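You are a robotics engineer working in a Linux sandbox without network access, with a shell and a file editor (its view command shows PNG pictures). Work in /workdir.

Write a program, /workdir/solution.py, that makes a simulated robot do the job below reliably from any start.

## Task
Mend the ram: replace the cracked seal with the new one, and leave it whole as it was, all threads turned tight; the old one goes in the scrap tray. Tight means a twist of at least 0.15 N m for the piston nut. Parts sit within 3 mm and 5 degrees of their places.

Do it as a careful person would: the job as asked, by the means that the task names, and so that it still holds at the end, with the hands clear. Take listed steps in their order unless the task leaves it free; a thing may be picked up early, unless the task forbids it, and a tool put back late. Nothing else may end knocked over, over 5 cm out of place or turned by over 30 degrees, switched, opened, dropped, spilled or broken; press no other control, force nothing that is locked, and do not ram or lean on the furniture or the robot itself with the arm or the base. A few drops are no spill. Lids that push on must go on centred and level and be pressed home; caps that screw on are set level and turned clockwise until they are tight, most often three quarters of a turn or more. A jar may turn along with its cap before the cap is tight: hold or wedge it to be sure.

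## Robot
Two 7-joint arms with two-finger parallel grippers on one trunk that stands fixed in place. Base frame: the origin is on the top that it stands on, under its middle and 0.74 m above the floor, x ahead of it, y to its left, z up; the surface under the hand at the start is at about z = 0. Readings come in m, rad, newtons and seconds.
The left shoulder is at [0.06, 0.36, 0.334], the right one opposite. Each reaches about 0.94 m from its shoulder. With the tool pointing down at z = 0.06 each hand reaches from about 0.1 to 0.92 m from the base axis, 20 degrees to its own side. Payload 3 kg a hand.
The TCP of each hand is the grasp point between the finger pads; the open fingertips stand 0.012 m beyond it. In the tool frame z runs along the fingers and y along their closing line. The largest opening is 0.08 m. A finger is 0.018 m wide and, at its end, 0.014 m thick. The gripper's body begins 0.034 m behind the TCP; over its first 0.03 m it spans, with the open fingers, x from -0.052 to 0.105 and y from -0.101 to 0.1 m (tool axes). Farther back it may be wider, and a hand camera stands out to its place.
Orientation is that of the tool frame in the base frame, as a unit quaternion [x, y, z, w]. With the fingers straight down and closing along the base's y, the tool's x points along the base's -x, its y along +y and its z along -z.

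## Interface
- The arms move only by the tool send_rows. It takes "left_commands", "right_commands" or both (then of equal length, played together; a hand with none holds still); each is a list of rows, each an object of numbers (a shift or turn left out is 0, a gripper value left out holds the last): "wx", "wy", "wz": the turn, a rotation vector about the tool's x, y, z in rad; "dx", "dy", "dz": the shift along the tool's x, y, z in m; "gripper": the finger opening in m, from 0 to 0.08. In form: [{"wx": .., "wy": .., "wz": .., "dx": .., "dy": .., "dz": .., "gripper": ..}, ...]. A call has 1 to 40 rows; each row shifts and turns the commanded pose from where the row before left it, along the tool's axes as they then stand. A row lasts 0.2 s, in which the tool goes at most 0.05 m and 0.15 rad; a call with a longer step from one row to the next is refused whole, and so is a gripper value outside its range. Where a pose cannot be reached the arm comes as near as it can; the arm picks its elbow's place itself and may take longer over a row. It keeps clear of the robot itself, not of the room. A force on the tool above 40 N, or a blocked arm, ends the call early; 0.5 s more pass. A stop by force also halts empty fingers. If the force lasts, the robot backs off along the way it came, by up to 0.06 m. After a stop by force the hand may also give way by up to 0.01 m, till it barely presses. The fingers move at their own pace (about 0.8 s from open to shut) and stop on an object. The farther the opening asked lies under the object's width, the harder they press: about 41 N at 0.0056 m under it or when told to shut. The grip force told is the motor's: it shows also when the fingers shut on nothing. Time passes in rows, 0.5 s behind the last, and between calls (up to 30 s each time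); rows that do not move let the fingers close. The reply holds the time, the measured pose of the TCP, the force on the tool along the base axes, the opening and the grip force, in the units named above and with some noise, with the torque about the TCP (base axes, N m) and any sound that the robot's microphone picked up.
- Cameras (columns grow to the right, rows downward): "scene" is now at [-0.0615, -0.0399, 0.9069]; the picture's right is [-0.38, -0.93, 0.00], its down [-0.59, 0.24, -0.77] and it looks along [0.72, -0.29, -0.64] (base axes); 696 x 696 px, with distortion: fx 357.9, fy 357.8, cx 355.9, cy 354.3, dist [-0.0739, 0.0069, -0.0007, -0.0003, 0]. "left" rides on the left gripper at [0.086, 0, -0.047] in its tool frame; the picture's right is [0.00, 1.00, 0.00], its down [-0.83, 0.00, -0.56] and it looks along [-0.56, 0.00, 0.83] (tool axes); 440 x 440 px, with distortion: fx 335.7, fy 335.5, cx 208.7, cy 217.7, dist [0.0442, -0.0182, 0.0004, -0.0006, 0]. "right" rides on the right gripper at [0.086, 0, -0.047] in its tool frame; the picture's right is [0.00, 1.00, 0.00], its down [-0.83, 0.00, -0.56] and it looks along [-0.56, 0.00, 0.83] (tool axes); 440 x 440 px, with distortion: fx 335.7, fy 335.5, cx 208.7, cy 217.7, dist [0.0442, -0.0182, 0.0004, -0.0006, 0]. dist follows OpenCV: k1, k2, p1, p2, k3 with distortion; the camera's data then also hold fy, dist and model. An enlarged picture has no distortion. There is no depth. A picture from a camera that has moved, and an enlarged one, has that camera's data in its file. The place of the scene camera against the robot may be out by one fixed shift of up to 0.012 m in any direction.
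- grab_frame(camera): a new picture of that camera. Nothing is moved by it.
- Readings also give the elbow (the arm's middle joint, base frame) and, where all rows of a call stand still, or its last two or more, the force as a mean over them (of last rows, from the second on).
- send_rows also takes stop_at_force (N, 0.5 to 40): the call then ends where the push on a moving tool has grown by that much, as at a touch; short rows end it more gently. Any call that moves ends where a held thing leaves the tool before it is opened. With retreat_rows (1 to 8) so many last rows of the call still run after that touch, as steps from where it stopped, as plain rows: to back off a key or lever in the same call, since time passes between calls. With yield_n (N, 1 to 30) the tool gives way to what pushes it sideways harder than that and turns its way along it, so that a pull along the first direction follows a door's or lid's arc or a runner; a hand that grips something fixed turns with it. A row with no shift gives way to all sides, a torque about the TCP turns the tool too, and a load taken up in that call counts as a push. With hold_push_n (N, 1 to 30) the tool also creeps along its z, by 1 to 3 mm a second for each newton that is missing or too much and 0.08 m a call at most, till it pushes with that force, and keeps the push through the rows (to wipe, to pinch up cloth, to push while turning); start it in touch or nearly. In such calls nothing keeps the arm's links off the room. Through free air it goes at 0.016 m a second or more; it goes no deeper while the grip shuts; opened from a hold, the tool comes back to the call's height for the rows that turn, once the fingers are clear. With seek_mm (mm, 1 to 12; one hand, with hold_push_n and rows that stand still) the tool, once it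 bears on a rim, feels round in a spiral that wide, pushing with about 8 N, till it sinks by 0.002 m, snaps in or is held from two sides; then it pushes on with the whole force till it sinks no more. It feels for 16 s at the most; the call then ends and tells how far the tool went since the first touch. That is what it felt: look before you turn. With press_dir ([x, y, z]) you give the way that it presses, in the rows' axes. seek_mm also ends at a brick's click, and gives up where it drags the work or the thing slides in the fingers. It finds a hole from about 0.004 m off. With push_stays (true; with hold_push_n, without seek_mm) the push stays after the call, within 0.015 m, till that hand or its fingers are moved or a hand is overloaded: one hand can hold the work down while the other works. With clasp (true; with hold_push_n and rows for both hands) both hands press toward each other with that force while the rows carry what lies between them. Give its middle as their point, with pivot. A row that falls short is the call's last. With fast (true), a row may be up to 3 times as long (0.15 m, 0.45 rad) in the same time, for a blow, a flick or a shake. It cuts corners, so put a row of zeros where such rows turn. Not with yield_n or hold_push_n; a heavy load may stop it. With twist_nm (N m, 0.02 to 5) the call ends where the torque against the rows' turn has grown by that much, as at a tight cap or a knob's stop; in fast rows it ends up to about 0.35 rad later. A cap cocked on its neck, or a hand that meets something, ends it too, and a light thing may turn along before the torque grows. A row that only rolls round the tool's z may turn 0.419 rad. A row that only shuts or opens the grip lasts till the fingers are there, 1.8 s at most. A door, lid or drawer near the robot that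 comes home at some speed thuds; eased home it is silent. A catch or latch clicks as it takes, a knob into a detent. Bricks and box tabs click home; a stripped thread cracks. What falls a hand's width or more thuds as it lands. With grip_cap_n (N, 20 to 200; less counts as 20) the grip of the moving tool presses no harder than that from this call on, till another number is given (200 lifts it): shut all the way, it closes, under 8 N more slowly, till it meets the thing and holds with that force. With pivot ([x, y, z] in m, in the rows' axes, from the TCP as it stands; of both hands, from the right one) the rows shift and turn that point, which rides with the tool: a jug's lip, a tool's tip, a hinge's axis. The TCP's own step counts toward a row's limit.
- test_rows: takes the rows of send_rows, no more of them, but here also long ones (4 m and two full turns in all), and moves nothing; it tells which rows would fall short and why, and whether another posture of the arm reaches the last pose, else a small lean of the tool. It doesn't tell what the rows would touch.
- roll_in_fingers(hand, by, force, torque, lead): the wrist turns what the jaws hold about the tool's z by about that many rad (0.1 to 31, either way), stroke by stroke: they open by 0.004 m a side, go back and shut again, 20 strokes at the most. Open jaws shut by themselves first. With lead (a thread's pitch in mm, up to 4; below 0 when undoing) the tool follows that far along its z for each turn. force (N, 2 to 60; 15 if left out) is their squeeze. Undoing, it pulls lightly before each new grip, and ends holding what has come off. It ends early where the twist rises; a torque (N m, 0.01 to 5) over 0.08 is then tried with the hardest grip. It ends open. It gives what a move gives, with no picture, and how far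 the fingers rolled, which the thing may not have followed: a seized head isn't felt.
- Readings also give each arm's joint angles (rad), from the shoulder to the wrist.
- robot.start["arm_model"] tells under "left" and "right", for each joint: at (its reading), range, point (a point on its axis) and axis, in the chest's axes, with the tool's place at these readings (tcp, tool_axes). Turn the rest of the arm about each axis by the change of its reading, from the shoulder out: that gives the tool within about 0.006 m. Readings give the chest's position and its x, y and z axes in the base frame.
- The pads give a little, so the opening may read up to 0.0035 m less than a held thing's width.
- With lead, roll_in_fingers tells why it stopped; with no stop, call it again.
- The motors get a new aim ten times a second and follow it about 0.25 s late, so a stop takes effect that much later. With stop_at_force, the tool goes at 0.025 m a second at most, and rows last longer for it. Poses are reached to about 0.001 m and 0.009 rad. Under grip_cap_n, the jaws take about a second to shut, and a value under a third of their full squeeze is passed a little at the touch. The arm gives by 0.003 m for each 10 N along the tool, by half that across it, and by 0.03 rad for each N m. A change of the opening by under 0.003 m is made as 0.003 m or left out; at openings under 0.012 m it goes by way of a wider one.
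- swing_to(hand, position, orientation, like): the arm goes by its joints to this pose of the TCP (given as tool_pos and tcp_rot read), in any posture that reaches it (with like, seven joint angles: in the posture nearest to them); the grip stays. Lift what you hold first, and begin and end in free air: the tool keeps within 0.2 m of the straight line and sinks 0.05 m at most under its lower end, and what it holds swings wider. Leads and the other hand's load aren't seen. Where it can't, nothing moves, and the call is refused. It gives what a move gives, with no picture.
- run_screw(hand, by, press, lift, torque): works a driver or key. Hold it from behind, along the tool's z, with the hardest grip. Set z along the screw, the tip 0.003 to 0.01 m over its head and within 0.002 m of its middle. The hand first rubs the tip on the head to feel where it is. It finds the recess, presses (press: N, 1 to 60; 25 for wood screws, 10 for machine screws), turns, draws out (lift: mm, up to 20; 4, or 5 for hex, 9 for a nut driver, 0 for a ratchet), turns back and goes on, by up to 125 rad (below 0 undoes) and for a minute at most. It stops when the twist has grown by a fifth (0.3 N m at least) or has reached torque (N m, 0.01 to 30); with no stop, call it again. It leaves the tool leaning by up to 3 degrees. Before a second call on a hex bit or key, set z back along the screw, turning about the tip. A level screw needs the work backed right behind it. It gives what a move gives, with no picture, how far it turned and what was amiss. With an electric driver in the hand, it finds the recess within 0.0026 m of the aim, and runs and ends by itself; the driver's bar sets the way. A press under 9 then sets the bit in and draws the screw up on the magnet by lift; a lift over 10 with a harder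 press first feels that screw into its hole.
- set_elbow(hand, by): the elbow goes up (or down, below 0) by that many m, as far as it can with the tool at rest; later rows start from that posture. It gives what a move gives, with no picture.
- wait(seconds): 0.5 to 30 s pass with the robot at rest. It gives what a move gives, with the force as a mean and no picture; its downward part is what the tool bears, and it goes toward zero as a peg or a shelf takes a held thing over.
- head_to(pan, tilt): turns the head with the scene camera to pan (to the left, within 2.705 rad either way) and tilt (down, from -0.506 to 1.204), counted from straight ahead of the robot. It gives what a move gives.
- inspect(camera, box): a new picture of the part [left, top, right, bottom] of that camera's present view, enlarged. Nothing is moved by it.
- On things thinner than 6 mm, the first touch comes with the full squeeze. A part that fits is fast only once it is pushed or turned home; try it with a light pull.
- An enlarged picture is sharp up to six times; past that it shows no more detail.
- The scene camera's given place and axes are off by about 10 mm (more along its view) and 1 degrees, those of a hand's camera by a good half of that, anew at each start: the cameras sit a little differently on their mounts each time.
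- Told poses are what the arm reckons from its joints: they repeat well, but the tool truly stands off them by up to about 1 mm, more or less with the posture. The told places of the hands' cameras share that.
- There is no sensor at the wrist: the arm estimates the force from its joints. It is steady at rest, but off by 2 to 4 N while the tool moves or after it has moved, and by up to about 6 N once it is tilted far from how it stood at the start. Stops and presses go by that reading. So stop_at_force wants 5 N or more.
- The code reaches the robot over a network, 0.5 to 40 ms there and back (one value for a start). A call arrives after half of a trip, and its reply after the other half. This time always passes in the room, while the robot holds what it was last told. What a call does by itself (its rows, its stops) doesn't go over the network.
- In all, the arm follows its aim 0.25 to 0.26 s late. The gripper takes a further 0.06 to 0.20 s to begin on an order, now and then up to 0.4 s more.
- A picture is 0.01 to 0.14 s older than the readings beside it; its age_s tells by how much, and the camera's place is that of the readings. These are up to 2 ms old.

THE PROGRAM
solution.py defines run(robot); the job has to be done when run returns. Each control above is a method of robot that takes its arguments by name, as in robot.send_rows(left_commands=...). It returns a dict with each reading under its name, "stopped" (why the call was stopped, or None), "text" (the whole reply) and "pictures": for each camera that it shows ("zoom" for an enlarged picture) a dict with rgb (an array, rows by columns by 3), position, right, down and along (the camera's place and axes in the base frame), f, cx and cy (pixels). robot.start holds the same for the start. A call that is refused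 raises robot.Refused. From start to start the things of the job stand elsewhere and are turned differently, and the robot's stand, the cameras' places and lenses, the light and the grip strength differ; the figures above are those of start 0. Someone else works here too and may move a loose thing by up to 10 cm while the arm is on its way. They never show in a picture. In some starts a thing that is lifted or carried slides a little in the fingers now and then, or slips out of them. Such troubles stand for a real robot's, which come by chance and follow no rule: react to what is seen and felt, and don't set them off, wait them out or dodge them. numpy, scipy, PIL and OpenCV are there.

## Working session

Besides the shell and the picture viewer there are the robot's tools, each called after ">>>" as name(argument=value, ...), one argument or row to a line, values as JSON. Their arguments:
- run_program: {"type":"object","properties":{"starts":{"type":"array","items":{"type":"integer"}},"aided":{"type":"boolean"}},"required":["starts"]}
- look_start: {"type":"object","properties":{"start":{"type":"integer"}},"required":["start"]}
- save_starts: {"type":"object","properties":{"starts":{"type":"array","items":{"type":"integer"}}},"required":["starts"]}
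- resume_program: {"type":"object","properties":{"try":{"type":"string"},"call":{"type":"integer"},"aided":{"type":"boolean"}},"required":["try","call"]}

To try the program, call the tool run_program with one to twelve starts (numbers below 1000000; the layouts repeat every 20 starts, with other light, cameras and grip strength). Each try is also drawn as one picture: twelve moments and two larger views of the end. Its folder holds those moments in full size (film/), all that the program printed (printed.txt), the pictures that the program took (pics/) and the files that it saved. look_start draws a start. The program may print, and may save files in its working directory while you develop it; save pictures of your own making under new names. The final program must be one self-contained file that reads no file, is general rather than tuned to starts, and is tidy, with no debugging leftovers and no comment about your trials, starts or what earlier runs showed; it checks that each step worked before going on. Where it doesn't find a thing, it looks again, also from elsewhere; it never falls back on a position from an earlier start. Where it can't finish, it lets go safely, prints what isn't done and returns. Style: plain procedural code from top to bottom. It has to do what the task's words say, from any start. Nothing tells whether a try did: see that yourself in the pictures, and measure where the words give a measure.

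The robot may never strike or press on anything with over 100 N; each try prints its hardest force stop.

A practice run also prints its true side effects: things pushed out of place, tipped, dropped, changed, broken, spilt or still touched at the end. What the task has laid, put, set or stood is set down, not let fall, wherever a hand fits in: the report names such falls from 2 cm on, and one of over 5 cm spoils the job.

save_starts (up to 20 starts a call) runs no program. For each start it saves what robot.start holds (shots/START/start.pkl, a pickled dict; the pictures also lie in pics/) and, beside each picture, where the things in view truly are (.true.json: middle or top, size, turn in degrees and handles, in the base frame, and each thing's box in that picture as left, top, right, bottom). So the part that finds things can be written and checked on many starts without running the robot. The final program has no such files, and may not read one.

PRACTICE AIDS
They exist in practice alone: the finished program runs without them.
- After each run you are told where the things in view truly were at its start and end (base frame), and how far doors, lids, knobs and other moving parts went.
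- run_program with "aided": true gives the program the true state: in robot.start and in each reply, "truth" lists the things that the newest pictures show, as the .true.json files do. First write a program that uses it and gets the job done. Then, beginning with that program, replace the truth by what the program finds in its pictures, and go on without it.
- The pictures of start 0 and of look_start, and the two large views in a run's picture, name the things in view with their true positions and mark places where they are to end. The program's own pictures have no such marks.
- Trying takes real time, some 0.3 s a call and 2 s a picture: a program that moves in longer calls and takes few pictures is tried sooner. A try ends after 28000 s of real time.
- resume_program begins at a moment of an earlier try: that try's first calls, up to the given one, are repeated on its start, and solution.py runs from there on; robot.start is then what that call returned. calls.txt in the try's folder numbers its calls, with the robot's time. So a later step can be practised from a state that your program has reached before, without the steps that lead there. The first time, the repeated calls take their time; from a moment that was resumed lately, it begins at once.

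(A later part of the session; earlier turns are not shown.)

```bash
cd /workdir && cat dev/src/50_find.py
```

```text
# ---------------------------------------------------------------- finding the ram and what stands round it

def ram_outline():
    edges = [oblong(0.075, 0.055, 0.012, 10), rim(0.0049, ROD_TOP, 16)]
    edges += [rim(0.0083, 0.0144, 12, bolt) for bolt in BOLTS]
    edges += [oblong(0.04, 0.0116, 0.038, 5, (0, side)) for side in (-0.0144, 0.0144)]
    edges += [rim(PARTS[name]['outer'], PARTS[name]['seat'] + PARTS[name]['height'], 24)
              for name in ('thick washer', 'buffer ring', 'piston plate') if name in STATE['on rod']]
    return np.concatenate(edges)


def patch(xs, ys, z=0.0):
    return np.array([(x, y, z) for x in xs for y in ys])


def looks_of(name):
    """A thing's outline, its patches of colour (with the share that has to show), and the turn
    after which it looks the same."""
    if name == 'ram':
        return ram_outline(), [('blue', patch((-0.052, -0.025, 0, 0.025, 0.052), (-0.042, 0.042), 0.012), 0.45)], np.pi
    if name == 'tray':
        walls = np.concatenate([oblong(0.066, 0.051, height, 5)[:, 0] for height in (0.002, 0.031)])
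        return oblong(0.0695, 0.0545, 0.032, 12), [('red', walls, 0.45)], np.pi
    if name == 'block':
        outline = [oblong(0.04, 0.04, 0.01, 8), rim(0.015, 0.016, 16), oblong(0.0254, 0.005, 0.01, 6, (0, -0.034))]
        return np.concatenate(outline), [('steel', patch((-0.02, -0.01, 0, 0.01, 0.02), (-0.034,), 0.01), 0.15),
                                         ('wood', patch((-0.02, 0, 0.02), (-0.06, -0.015, 0.01, 0.03), 0.01), 0.55)], 2 * np.pi
    if name == 'leaflet':
        upright = np.zeros(3), turned((np.pi / 2 - SHEET_LEAN, 0, 0))
        outline = [oblong(0.21, SHEET_HEIGHT / 2, 0, 25, (0, SHEET_HEIGHT / 2)), oblong(0.047, 0.036, 0, 5, (0.141, 0.049))]
        across = np.linspace(-0.18, 0.18, 7)
        return placed(np.concatenate(outline), upright), [
            ('wood', patch(across, (-0.02,)), 0.45), ('steel', patch(across, (0.02, 0.1, 0.2, 0.27)) @ upright[1].T, 0.6),
            ('dark', patch((0.108, 0.14, 0.172), (0.025, 0.073)) @ upright[1].T, 0.6)], 2 * np.pi
    return oblong(0.115, 0.03, 0.05, 8), [('orange', patch(np.linspace(-0.09, 0.09, 7), (0,), 0.06), 0.25)], np.pi


def sight(view, name, pose, reach, turn):
    """Finds a thing near a pose; tells how well it matches and its pose."""
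    ram = name == 'ram'
    choices = [(grid_round(pose[0] + UP * rise, reach, 0.002), turned(UP * yaw) @ pose[1])
               for rise in ((-0.01, 0, 0.01) if ram else (0,)) for yaw in np.linspace(-turn, turn, 2 * int(turn / 0.04) + 1)]
    return match([view], looks_of(name), lambda pose: solids_of(name, pose) + stack_solids(pose) * ram, choices, 0.003,
                 (0.01, 0.01, 0.01 * ram, 0.02 * ram, 0.02 * ram, 0.1), bench_solids((name, 'mast') + ('stack',) * ram))


def bench_spots(view, step):
    spots = grid_round(np.array([0.3, 0, 0]), 0.95, step)
    return spots[in_frame(view, project(view, spots)) & (np.linalg.norm(spots, axis=1) < 1.25)]


def spot(view, name):
    """Finds a thing anywhere in reach in a picture from the head, or None."""
    outline, patches, period = looks_of(name)
    spots, choices = bench_spots(view, 0.008), []
    for colour, _, _ in patches[:2]:
        spots = spots[colour_shares(view, colour, grid_round(UP * 0.02, 0.048, 0.012), spots) > 0.005]
    if name in ('block', 'tube'):
        away = np.linalg.norm(spots - FIXED['ram'][0], axis=1)
        spots = spots[away < 0.5 if name == 'block' else away > 0.25]
    spots = spots[in_sight(eye_of(view)[0], spots + UP * 0.02, bench_solids((name, 'stack', 'mast'))) | (name == 'tube')]
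    for axes in turned(UP * np.arange(0, period, 0.07)[:, None]):
        choices.append((spots[(spots - FIXED['ram'][0]) @ axes[:, 1] > 0] if name == 'leaflet' else spots, axes))
    best = 0.55, None
    for pose in best_poses([view], outline, patches, choices, 0.008, 4, 0.03):
        if name == 'tube':
            return pose
        best = best_of([best, sight(view if name == 'leaflet' else close_up(pose[0] + UP * 0.04, 0.15, view), name, pose, 0.02, 0.12)])
        if best[0] > 0.82 and name != 'leaflet':
            break
    return best[1]


def calibrate(views, ram, known):
    """Finds how a camera sits on its mount from its views of the ram, which stands level on the bench.

    known is how far the given pose of the ram may be off. Tells the ram's pose, or None.
    """
    camera, middle = views[0]['camera'], UP * 0.1
    ram = ram[0] * (1, 1, 0), turned(UP * bearing(ram[1][:, 0]))
    sightings = [(view, *sight(view, 'ram', ram, 0.04, 0.05)) for view in views]
    spread = np.array([0.005, 0.005, 0.008, 0.008, 0.008, 0.008, known, known, 0.0004, 5 * known])
    effects, misses = [np.diag(1 / spread)], [np.r_[-MOUNT[camera], np.zeros(4)] / spread]
    for view, quality, pose in sightings:
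        if quality > 0.65:
            eye, axes = eye_of(view)
            seen = pose[0] + pose[1] @ middle
            effect = np.zeros((6, 10))
            effect[:3, :3] = effect[3:, 3:6] = axes
            effect[:3, 3:6], effect[:3, 6:9], effect[5, 9] = np.cross(axes.T, seen - eye).T, -LEVEL, -1
            noise = np.array([0.0005, 0.0005, 0.0004, 0.002, 0.002, 0.001])
            effects.append(effect / noise[:, None])
            misses.append(np.r_[ram[0] + middle - seen, turn_of(ram[1] @ pose[1].T)] / noise)
    if len(effects) - 1 < min(3, len(views)):
        return None
    change = np.linalg.lstsq(np.vstack(effects), np.concatenate(misses), rcond=None)[0]
    MOUNT[camera] = MOUNT[camera] + change[:6]
    return ram[0] + change[6:9] * (1, 1, 0), turned(UP * change[9]) @ ram[1]


# ---------------------------------------------------------------- finding the parts

def lie_of(axes):
    return 'upright' if axes[2, 2] > 0.4 else 'upside down' if axes[2, 2] < -0.4 else 'on its side'


def side_outline(name, eye):
    """What an eye sees of a part on its side. Of the nut only the upper flat and the flange's edge
    are bright; the rest mirrors the bench."""
    top, outer, bore = PARTS[name]['height'] / 2, PARTS[name]['outer'], PARTS[name]['bore']
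    edges = [rim(bore, np.copysign(top, eye[2]), 16)] * bool(abs(unit(eye)[2]) > 0.3)
    if name == NUT:
        flat = polygon([(-NUT_FLATS / 2, y, z) for y, z in ((0.0056, top), (-0.0056, top), (-0.0056, -0.005), (0.0056, -0.005))], 7)
        return np.concatenate(edges + [flat[:14], flat[21:], rim(outer, -top, 72)[29:44], rim(outer, 0.0016 - top, 72)[31:42]])
    edges += [rim(outer, height, 36)[np.arange(-6, 7)] for height in (top, -top)]
    edges += [[((0, side, height), UP) for side in (outer, -outer) for height in np.linspace(-0.7, 0.7, int(1000 * top)) * top]]
    return placed(np.concatenate(edges), (np.zeros(3), turned(UP * bearing(eye))))


def part_looks(name, lie='upright'):
    part = PARTS[name]
    top, outer, bore = part['height'] / 2, part['outer'], part['bore']
    if lie == 'on its side':
        strip = [(-width_of(name) / 2, y, z * top) for y in (-0.003, 0, 0.003) for z in (-0.5, 0, 0.5)]
        return lambda eye: side_outline(name, eye), [(part['colour'], np.array(strip), 0.3)]
    if name != NUT:
        edges = [rim(radius, height, count) for radius, count in ((outer, 40), (bore, 24)) for height in (top - 0.0005, 0.0005 - top)]
    elif lie == 'upright':
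        edges = [hexagon(top, 5), rim(bore, top, 16), rim(outer, 0.0012 - top, 24), rim(bore, -top, 16)]
    else:
        edges = [hexagon(top, 2), rim(outer, 0.0002 - top, 32), rim(bore, -top, 16)]
    return np.concatenate(edges), [(part['colour'], rim((width_of(name) / 2 + bore) / 2, top, 16)[:, 0], 0.3)]


def match_part(views, name, choices, slack, spread, solids):
    results = []
    for lie in sorted({lie_of(axes) for _, axes in choices}):
        rolls = lie == 'on its side'
        yaws = circle_of(24)[:4 if name == NUT and not rolls else 1]
        alike = [(places, axes @ turned(UP * yaw)) for places, axes in choices if lie_of(axes) == lie for yaw in yaws]
        free = (*spread[:2], min(spread[2], 0.002), 0.02, 0.02, 0.2) if rolls else (*spread, 0.2 * (name == NUT))
        results.append(match(views, part_looks(name, lie), lambda pose: part_solids(name, pose), alike, slack, free, solids))
    return best_of(results)


def depth_of(name, axes):
    """How far a part reaches below its middle."""
    half, outer, sine = PARTS[name]['height'] / 2, PARTS[name]['outer'], np.sin(tilt_of(axes))
    return max(outer * sine + half * axes[2, 2], width_of(name) / 2 * sine - half * axes[2, 2])


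def leanings(tilts, count):
    return [facing(heading(azimuth) * np.sin(tilt) + UP * np.cos(tilt)) for tilt in np.radians(tilts) for azimuth in circle_of(count)]


def find_flat(views, name, middle, reach, face=LEVEL):
    """Finds a part that lies level at a known height."""
    choices = [(grid_round(middle, reach, 0.001), face)]
    return match_part(views, name, choices, 0.0015, (0.003, 0.003, 0.0003, 0, 0), bench_solids((name, 'mast')))


def lies_of(name, raised):
    """How a part may lie, on the bench or on top of something: pairs of its middle's height and its axes."""
    flat, leaning = [LEVEL], leanings((12, 23, 35, 55), 12)
    if name == NUT:
        flat, leaning = flat + [FLIP], leanings((15, 32, 148, 165), 8)
    rolling = [turned(UP * azimuth) @ turned((0, np.radians(103 if name == NUT else 90), 0)) for azimuth in circle_of(36)]
    lies = [*itertools.product((0.018, 0.031, 0.038) if raised else (0, 0.005, 0.011), flat), *itertools.product((0.011 * raised,), leaning + rolling)]
    return [(round(floor + depth_of(name, axes), 4), axes) for floor, axes in lies]


def find_lying(views, name, middle, reach):
    """Finds a part round a place, however it lies."""
    step, half = max(0.0015, 1.2 / pixels_per_metre(views[0], middle), reach / 70), PARTS[name]['height'] / 2
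    spots, solids = grid_round(middle * (1, 1, 0), reach, step), bench_solids((name, 'mast'))
    spots = spots[colour_shares(views[0], PARTS[name]['colour'], grid_round(UP * 2 * half, PARTS[name]['outer'] + 0.01, 0.004), spots) > 0.02]
    core = -ROOMY if goes_on_hub(name) else half - 0.006
    best = 0.0, None
    for raised in (False, True)[:2 if reach < 0.1 else 1]:
        if best[0] < 0.88:
            lies = lies_of(name, raised)
            free = {height: spots[room_for(spots[:, None] + UP * height, core, solids) > 0] for height in dict(lies)}
            quality, pose = match_part(views, name, [(free[height] + UP * height, axes) for height, axes in lies],
                                       1.5 * step, (0.005, 0.005, 0.004, 0.2, 0.2), solids)
            best = best_of([best, (quality - 0.04 * raised, pose)])
    quality, pose = best
    if pose is not None:
        eye = eye_of(views[0])[0]
        place = eye + (pose[0] - eye) * (half - eye[2]) / (pose[0][2] - eye[2])
        level = best_of([find_flat(views, name, place, 0.006, face) for face in (LEVEL, FLIP)[:2 if name == NUT else 1]])
        if level[0] > quality - 0.06:
            return level
    return quality, pose


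def find_held(view, name, expected):
    """Finds a part between the fingers: where it was gripped, else slid along them, else turned about their closing line."""
    frame, results = pose_of(view['camera'])[1], []
    for reach, angles, doubt in ((0.002, (0,), 0.0), (0.009, (0,), 0.07), (0.009, (-0.5, -0.37, -0.24, -0.12, 0.12, 0.24, 0.37, 0.5), 0.14)):
        places = expected[0] + grid_round(np.zeros(3), reach, 0.001)[:, (0, 2, 1)] @ frame.T
        choices = [(places, turned(frame[:, 1] * angle) @ expected[1]) for angle in angles]
        quality, pose = match([view], part_looks(name), lambda pose: part_solids(name, pose), choices, 0.001,
                              (0.0015, 0.001, 0.0015, 0.005, 0.06 if any(angles) else 0.01, 0), stack_solids(FIXED['ram']), frame)
        results.append((quality - doubt, pose))
    return best_of(results)


def find_nut(view, ram):
    """The nut's pose on its thread, or None."""
    seat = seated(NUT, ram)[0]
    places = np.concatenate([grid_round(seat + UP * rise, 0.002, 0.001) for rise in np.arange(0, 0.017, 0.002)])
    quality, pose = match_part([view], NUT, [(places, LEVEL)], 0.0015, (0.001, 0.001, 0.002, 0.03, 0.03),
                               [round_solid(ram, 0.03, ROD_TOP, 0.006, 0)])
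    return pose if quality > 0.8 else None


def find_rod(view, screens=()):
    """The ram's pose as one near view from a hand has it."""
    ram = ARMS[view['camera']]['ram']
    pose, found, _ = fit([view], ram_outline(), lambda pose: solids_of('ram', pose) + stack_solids(pose), ram,
                         (0.0015, 0.0015, 0, 0, 0, 0.005), 0.003, screens)
    return pose if found > 0.5 and np.linalg.norm(pose[0] - ram[0]) < 0.004 else ram


def find_hub(view, name, screens):
    """The same from the hub of the piston body, down to the seat of a ring."""
    ram = find_rod(view, screens)
    outline = np.concatenate([rim(HUB_RADIUS, HUB_TOP, 32), rim(PARTS[name]['bore'], PARTS[name]['seat'], 32)])
    pose, found, seen = fit([view], outline, stack_solids, ram, (0.001, 0.001, 0, 0, 0, 0), 0.002, screens)
    return pose if found > 0.6 and seen > 0.15 else ram


def viewpoints(hand, place, distances, leans, outline=None):
    """Poses from which the hand's camera looks at a place, as (cost, pose, joints), easiest first."""
    azimuths = circle_of(24)
    axes = np.concatenate([pointing(azimuths, lean) for lean in np.radians(leans) for _ in distances])
    away = np.tile(np.repeat(distances, len(azimuths)), len(leans))[:, None]
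    eyes = place - away * (axes @ (-0.6, 0, 0.8))
    places, solids = eyes - axes @ (0.086, 0, -0.047), bench_solids()
    joints, cost = postures(hand, places, axes, 0.08, solids)
    if outline is not None:
        for k in np.flatnonzero(np.isfinite(cost)):
            cost[k] += 8 * (1 - in_sight(eyes[k], outline, solids).mean())
    return [(cost[k], (places[k], axes[k]), joints[k]) for k in np.argsort(cost) if np.isfinite(cost[k])]


def look_round(hand, choices, count, unlike):
    """Pictures from some of the viewpoints; unlike(pose, pose) tells how much a second one adds."""
    rest(OTHER[hand])
    views, taken, choices = [], [], list(choices)
    for _ in range(count + 4):
        if len(views) == count or not choices:
            break
        worth = [min([unlike(pose, other) for other in taken], default=0.0) - cost
                 - 0.1 * np.abs(joints - joints_of(hand)).max() for cost, pose, joints in choices]
        _, pose, joints = choices.pop(int(np.argmax(worth)))
        if travel(hand, pose, joints):
            call('wait', seconds=0.5)
            views.append(picture(hand))
            taken.append(pose)
    return views


# ---------------------------------------------------------------- looking over the bench

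def overview(pan=-0.3):
    for hand in OTHER:
        rest(hand)
    call('head_to', pan=pan, tilt=1.05)
    return picture('scene')


def find_ram():
    for pan in (-0.3, 0.2, -0.8):
        view = overview(pan)
        learn_wood(view, np.array([0.35, -0.1, 0]))
        ram = spot(view, 'ram')
        ram = ram and calibrate([close_up(ram[0], 0.3, view)], ram, 0.03)
        if ram:
            return ram
    raise Unfinished('the ram is not to be seen')


def map_bench():
    """Finds what stands round the ram, and where the bench is bare."""
    for pan in (-0.3, 0.2, -0.8):
        view = overview(pan)
        if pan == -0.3:
            spots = bench_spots(view, 0.03)
            STATE['bare'] = spots[colour_shares(view, 'wood', grid_round(np.zeros(3), 0.06, 0.01), spots) > 0.9]
        for name in ('leaflet', 'tray', 'block', 'tube'):
            pose = spot(view, name) if pan == -0.3 or name not in FIXED else None
            if pose is not None:
                FIXED[name] = pose
        if all(name in FIXED for name in ('leaflet', 'tray')):
            return


def calibrate_hand(hand):
    ram = FIXED['ram']
    choices = viewpoints(hand, ram[0] + UP * 0.08, (0.25,), (48, 10))
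    views = []
    for count in (4, 3):
        views += look_round(hand, choices[len(views):], count, lambda one, other: 1.5 * np.linalg.norm(turn_of(one[1].T @ other[1])))
        if views:
            learn_wood(views[0], ram[0])
            ARMS[hand]['ram'] = calibrate(views, ram, 0.03)
        if ARMS[hand]['ram']:
            return
    raise Unfinished(f"the {hand} hand's camera does not find the ram")


def survey():
    FIXED['ram'] = find_ram()
    map_bench()
    for hand in OTHER:
        calibrate_hand(hand)
        FIXED['ram'] = ARMS[hand]['ram']
    calibrate([close_up(FIXED['ram'][0], 0.3, overview())], FIXED['ram'], 0.0003)
    map_bench()
    search(NEW_SEAL, FIXED['ram'][0])


def views_of(place, distances, count):
    """Pictures of a place from different sides, by the hand that gets there best."""
    outline = place + 0.025 * heading(circle_of(12)) + UP * 0.005
    choices = {hand: viewpoints(hand, place, distances, (48, 30, 10), outline) for hand in OTHER}
    for hand in sorted(OTHER, key=lambda hand: choices[hand][0][0] if choices[hand] else np.inf):
        views = look_round(hand, choices[hand], count, lambda one, other: 4 * min(0.7, np.linalg.norm((one[1] - other[1]) @ (-0.6, 0, 0.8))))
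        if len(views) == count:
            break
    return views


def resting_arms():
    return [round_solid((ball, LEVEL), -radius, radius, radius, 0) for hand in OTHER for ball, radius in zip(balls_at(hand, REST)[0], BALL_RADIUS)]


def look_closely(name, place):
    """Finds a part at about a place, from two sides; tells how well it matches and its pose."""
    views = views_of(place, (0.18, 0.26), 2)
    quality, pose = find_lying(views, name, place, 0.05) if views else (0.0, None)
    return (quality, pose) if pose is not None and room_for(pose[0][None, None], 0.0, resting_arms())[0] > 0.015 else (0.0, None)


def nearest_first(spots, place):
    return spots[np.argsort(np.linalg.norm(spots - place, axis=1))]


def changes(view, near):
    """Places where the head's view of the bench has changed since the survey and no known part lies;
    the nearest first, but those behind the rod last."""
    change = np.linalg.norm(cv2.GaussianBlur(view['colours'] - STATE.setdefault('first view', view['colours']), (0, 0), 1.5), axis=2)
    spots, eye = bench_spots(view, 0.011) + UP * 0.007, eye_of(view)[0]
    strength = sample(change, project(view, spots)[None])[0]
    spots = spots[np.argsort(-strength)[:(strength > 0.12).sum()]]
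    spots = spots[in_sight(eye, spots, resting_arms())]
    for name, pose in LYING.items():
        spots = spots[np.linalg.norm(spots - pose[0], axis=1) > PARTS[name]['outer'] + 0.022]
    places, column = [], round_solid(FIXED['ram'], 0.07, ROD_TOP + 0.015, 0.04, 0)
    for free in (True, False):
        group, found = spots[in_sight(eye, spots, [column]) == free], []
        while len(group) and len(found) < 6:
            apart = np.linalg.norm(group - group[0], axis=1)
            found.append(group[apart < 0.05].mean(0))
            group = group[apart > 0.06]
        places += sorted(found, key=lambda place: np.linalg.norm(place - near))
    return places


def sightings(name, near):
    """Places where a part may lie, from a place outward: as the head sees the bright new seal, then as the hands see things."""
    if name == NEW_SEAL:
        view, found = overview(), []
        for tile in nearest_first(grid_round(near, 0.8, 0.26), near):
            if np.linalg.norm(STATE['bare'] - tile, axis=1).min() < 0.15 and not any(quality > 0.88 for quality, _ in found):
                found.append(find_lying([close_up(tile, 0.22, view)], name, tile, 0.2))
        yield from [pose[0] for quality, pose in sorted(found, key=lambda sighting: -sighting[0])[:3] if quality > 0.55]
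    yield near
    for tile in nearest_first(grid_round(near, 0.4, 0.2), near):
        views = views_of(tile, (0.35,), 1)
        quality, pose = find_lying(views, name, tile, 0.2) if views else (0.0, None)
        if quality > 0.65:
            yield pose[0]


def search(name, near):
    """Looks for a part all over the bench and notes how it lies; a lesser match will do where something has turned up."""
    LYING.pop(name, None)
    near = near * (1, 1, 0)
    for places, enough in ((changes(overview(), near), 0.65), (sightings(name, near), 0.72)):
        best = 0.0, None
        for place in places:
            best = best_of([best, look_closely(name, place)])
            if best[0] > 0.77:
                break
        if best[0] > enough:
            LYING[name] = best[1]
            return
    raise Unfinished(f'the {name} is not to be found')
```

```bash
cd /workdir && cat dev/src/60_handle.py
```

```text
# ---------------------------------------------------------------- gripping, and setting down

def width_of(name):
    return NUT_FLATS if name == NUT else 2 * PARTS[name]['outer']


def goes_on_hub(name):
    return PARTS[name]['bore'] > HUB_RADIUS


def gape_for(name):
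    return width_of(name) + 0.014


def fingertips(axes, lean, height):
    """Places of the TCP that put leaning fingers on the z axis, with their lowest edge at a height."""
    aside = 0.009 * min(1.0, lean / LEAN)
    return UP * (height + (0.009 - abs(aside)) * abs(np.sin(lean))) - axes @ (-aside, 0, 0.012)


def grips(name, pose, leans, count=24):
    """Tool poses that take a part across its rim, as places and axes; the nut's are square to its flats."""
    azimuths = circle_of(6 if name == NUT and count <= 24 else count) + np.pi / 6
    height = PARTS[name]['bite'] - PARTS[name]['height'] / 2
    places = np.concatenate([fingertips(pointing(azimuths, lean), lean, height) for lean in leans])
    return pose[0] + places @ pose[1].T, pose[1] @ np.concatenate([pointing(azimuths, lean) for lean in leans])


def tipping(axis):
    """For a part's axis in tool axes: how far it stays tipped when the hand leans all it can on the bench."""
    lean = np.arctan2(axis[..., 0], -axis[..., 2])
    return np.clip(lean, -0.43, LEAN + 0.04) - lean


def approaches(hand, places, axes, away, opening, solids, extra=0.0):
    """Those tool poses that a hand can come to in a straight line from some way off, easiest first."""
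    away = np.broadcast_to(away, places.shape)
    there, cost = postures(hand, places, axes, opening, solids)
    free = np.flatnonzero(np.isfinite(cost))
    if not len(free):
        return []
    before, more = postures(hand, places[free] + away[free], axes[free], opening, solids, there[free])
    cost = (cost + extra)[free] + 0.5 * more + (0.5 if ARMS[hand]['holds'] else 0.15) * np.abs(before - joints_of(hand)).max(1)
    return [dict(hand=hand, cost=cost[k], pose=(places[free[k]], axes[free[k]]), away=away[free[k]], opening=opening,
                 there=there[free[k]], before=before[k]) for k in np.argsort(cost) if np.isfinite(cost[k])]


def easiest_first(ways):
    return sorted(ways, key=lambda way: way['cost'])


def stand_off(way):
    """Takes the hand to where an approach begins."""
    start = shifted(way['pose'], way['away'])
    return travel(way['hand'], start, way['before']) and within_reach(way['hand'], [pose_of(way['hand']), *line(start, way['pose'], 0.02)])


def first_reached(ways):
    """Takes a hand to the start of the first approach that works out, and tells which; None if there is none."""
    for _ in range(8):
        if not ways:
            break
        way = ways[0]
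        hand, load = way['hand'], ARMS[way['hand']]['holds']
        rest(OTHER[hand])
        if not load and abs(opening_of(hand) - way['opening']) > 0.002:
            open_to(hand, way['opening'])
        reached = stand_off(way)
        if has_lost(hand, load):
            break
        if reached:
            return way
        ways = [other for other in ways if other['hand'] != hand or np.abs(other['before'] - way['before']).max() > 0.3]
    return None


def hold(hand, name, pose):
    """Notes where a part sits in the hand. Taken across its rim it is centred; of a ring, either face may be its top."""
    place, axes = pose_of(hand)
    offset, turn = (pose[0] - place) @ axes, axes.T @ pose[1]
    offset[1] *= abs(offset[1]) > 0.01
    ARMS[hand].update(holds=(name, (offset, turn @ FLIP if name != NUT and turn[2, 2] > 0 else turn)), gripped=opening_of(hand))


def held_pose(hand):
    (place, axes), (offset, turn) = pose_of(hand), ARMS[hand]['holds'][1]
    return place + axes @ offset, axes @ turn


def carrying(hand, places, axes):
    """Tool poses that bring the held part to some poses."""
    offset, turn = ARMS[hand]['holds'][1]
    return places - axes @ turn.T @ offset, axes @ turn.T


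def laying(hand, floors, turns):
    """Tool poses that lay the held part on each of some places in each of some turns about the vertical:
    level, or tipped so far that the hand stays off the bench."""
    name, (_, axes) = ARMS[hand]['holds']
    tip = turned(tipping(axes[:, 2]) * axes[1])
    return carrying(hand, np.repeat(floors, len(turns), 0) + UP * depth_of(name, tip), np.tile(turns @ tip, (len(floors), 1, 1)))


def close_on(hand, name, pose, grip, anyhow=False):
    """Goes in to a grip and shuts the fingers; tells whether they have the part, squarely or anyhow."""
    gape = opening_of(hand)
    if move(hand, grip, 0.01, stop_at_force=12) or np.linalg.norm(pose_of(hand)[0] - grip[0]) < 0.002:
        settle(hand, grip)
        send(hand, [{'gripper': 0.0}])
        if 0.003 < opening_of(hand) < gape - 0.006 if anyhow else -0.004 < opening_of(hand) - width_of(name) < 0.0015:
            hold(hand, name, pose)
            return True
        open_to(hand, gape)
    return False


def bear_down(hand, way, force):
    """Lowers the hand by a way, bears there with about a force and eases off; tells how much it fell short."""
    goal = pose_of(hand)[0][2] - way
    for _ in range(3):
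        before = pose_of(hand)[0][2] - goal
        free = lift(hand, -before - GIVE * force, 0.002, stop_at_force=min(40, 1.5 * force + 4))
        short = pose_of(hand)[0][2] - goal
        if free:
            lift(hand, short + GIVE * force)
        if free or short < 0.001 or before - short < 0.0007:
            break
    return short


def set_down(way, floor=0.0):
    """From the start of an approach, sets the held part down and backs off; tells whether it lies there."""
    hand = way['hand']
    name = ARMS[hand]['holds'][0]
    move(hand, shifted(way['pose'], UP * 0.014), 0.015, stop_at_force=12)
    if not still_holds(hand):
        return False
    bear_down(hand, pose_of(hand)[0][2] - way['pose'][0][2], 5)
    if not still_holds(hand):
        return False
    place = held_pose(hand)[0] * (1, 1, 0) + UP * (floor + PARTS[name]['height'] / 2)
    upright = tilt_of(held_pose(hand)[1]) < 0.8
    open_to(hand, opening_of(hand) + 0.01)
    move(hand, shifted(way['pose'], way['away']), 0.02)
    quality, pose = find_flat([picture(hand)], name, place, 0.012) if upright else (0.0, None)
    if quality > 0.65:
        LYING[name] = pose
    return quality > 0.65


def square_ways(name, hand, lean):
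    """Ways to take a part that lies flat so that it sits level in a hand that leans so."""
    if tilt_of(LYING[name][1]) > 0.03:
        return []
    return approaches(hand, *grips(name, LYING[name], [lean]), 0.05 * UP, gape_for(name), bench_solids((name,)))


def loose_ways(name):
    """Ways to take a part however it lies, across its rim or by its wall; those that can right it come first."""
    (place, turn), outer, bore = LYING[name], PARTS[name]['outer'], PARTS[name]['bore']
    faces = [grips(name, (place + UP * 0.001, face), np.radians(np.arange(-24, 73, 12)), 48) for face in (turn, turn @ FLIP)]
    places, axes = map(np.concatenate, zip(*faces))
    axis = turn[:, 2] @ axes
    extra = 6 * np.abs(tipping(axis if name == NUT else -axis * np.sign(axis[:, 2:])))
    kinds = [(0.0, 2 * outer + 0.014, 0.0)] + [(side * (outer + bore) / 2, 0.021, 1.0) for side in (1, -1) if goes_on_hub(name)]
    return easiest_first(way for hand in OTHER for aside, gape, doubt in kinds for way in approaches(
        hand, places + aside * axes[:, :, 1], axes, 0.05 * UP, gape, bench_solids((name,)), extra + doubt))


def parking_ways(hand, then):
    """Ways to set the held part on the bare bench; then names a hand and a lean that are to take it from there."""
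    name, ram, solids = ARMS[hand]['holds'][0], FIXED['ram'][0], bench_solids()
    spots = STATE['bare'][room_for(STATE['bare'][:, None] + UP * 0.01, 0.025, solids + STATE['kept free']) > 0.025]
    spots = nearest_first(spots[(np.linalg.norm(spots - ram, axis=1) > 0.14) & (spots[:, 0] > 0.1)], ram)
    ways = []
    for first in range(0, min(len(spots), 480), 40):
        batch, turns = spots[first:first + 40], turned(UP * circle_of(12)[:, None])
        extra = 8 * np.linalg.norm(batch - ram, axis=1)
        if then:
            places, axes = grips(name, (UP * PARTS[name]['height'] / 2, LEVEL), then[1:], count=12)
            cost = postures(then[0], (batch[:, None] + places).reshape(-1, 3), np.tile(axes, (len(batch), 1, 1)), gape_for(name), solids)[1]
            extra += np.minimum(cost.reshape(len(batch), -1).min(1), 8)
        ways = easiest_first(ways + approaches(hand, *laying(hand, batch, turns), UP * 0.05, gape_for(name), solids, np.repeat(extra, len(turns))))
        if len(ways) > 8 and ways[0]['cost'] < 8 * np.linalg.norm(batch[-1] - ram) + 3:
            break
    return ways


def park(hand, then=None):
    """Sets the held part down on the bench; tells whether it lies where it was meant to."""
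    name = ARMS[hand]['holds'][0]
    way = first_reached(parking_ways(hand, then))
    if way is None and ARMS[hand]['holds']:
        raise Unfinished(f'there is no place to set the {name} down')
    return way is not None and set_down(way)


def pick(name, ways, anyhow=False):
    """Picks a part up from the bench after a last look; tells the hand that holds it, or None."""
    way = first_reached(ways)
    if way is None:
        return None
    hand, known, view = way['hand'], LYING[name], picture(way['hand'])
    if tilt_of(known[1]) < 0.03:
        quality, pose = find_flat([view], name, known[0], 0.012)
    else:
        quality, pose = match_part([view], name, [(grid_round(known[0], 0.005, 0.001), known[1])], 0.0015,
                                   (0.002, 0.002, 0.0007, 0.02, 0.02), bench_solids((name, 'mast')))
    if quality < 0.6:
        search(name, known[0])
        return None
    LYING[name] = pose
    spin = wrapped(bearing(pose[1][:, 0]) - bearing(known[1][:, 0]), np.pi / 3) * (name == NUT and not anyhow)
    if np.linalg.norm(pose[0] - known[0]) > 0.004 or abs(spin) > 0.2:
        return None
    twist = turned(UP * spin)
    grip = pose[0] + twist @ (way['pose'][0] - known[0]), twist @ way['pose'][1]
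    move(hand, shifted(grip, way['away'] / 2), 0.02)
    if close_on(hand, name, (pose[0], twist @ known[1]), grip, anyhow):
        del LYING[name]
    move(hand, shifted(grip, way['away']), 0.015)
    if still_holds(hand):
        return hand
    recover(name, pose[0])
    return None


def shift(name, then=None):
    """Moves a part from where it lies awkwardly to a free place."""
    ways = loose_ways(name)
    if not ways:
        raise Unfinished(f'the {name} lies where no hand can grip it')
    hand = pick(name, ways, anyhow=True)
    if hand and not park(hand, then):
        recover(name, pose_of(hand)[0])


def fetch(name, hand, lean):
    """Picks a part up so that it sits level in a hand that leans so; tells whether it did,
    which it does not where the part has dropped onto the rod."""
    for attempt in range(10):
        if name not in LYING:
            return False
        ways = square_ways(name, hand, lean) if attempt % 4 < 3 else []
        if not ways:
            shift(name, (hand, lean))
        elif pick(name, ways):
            return True
    raise Unfinished(f'the {name} could not be picked up')
```

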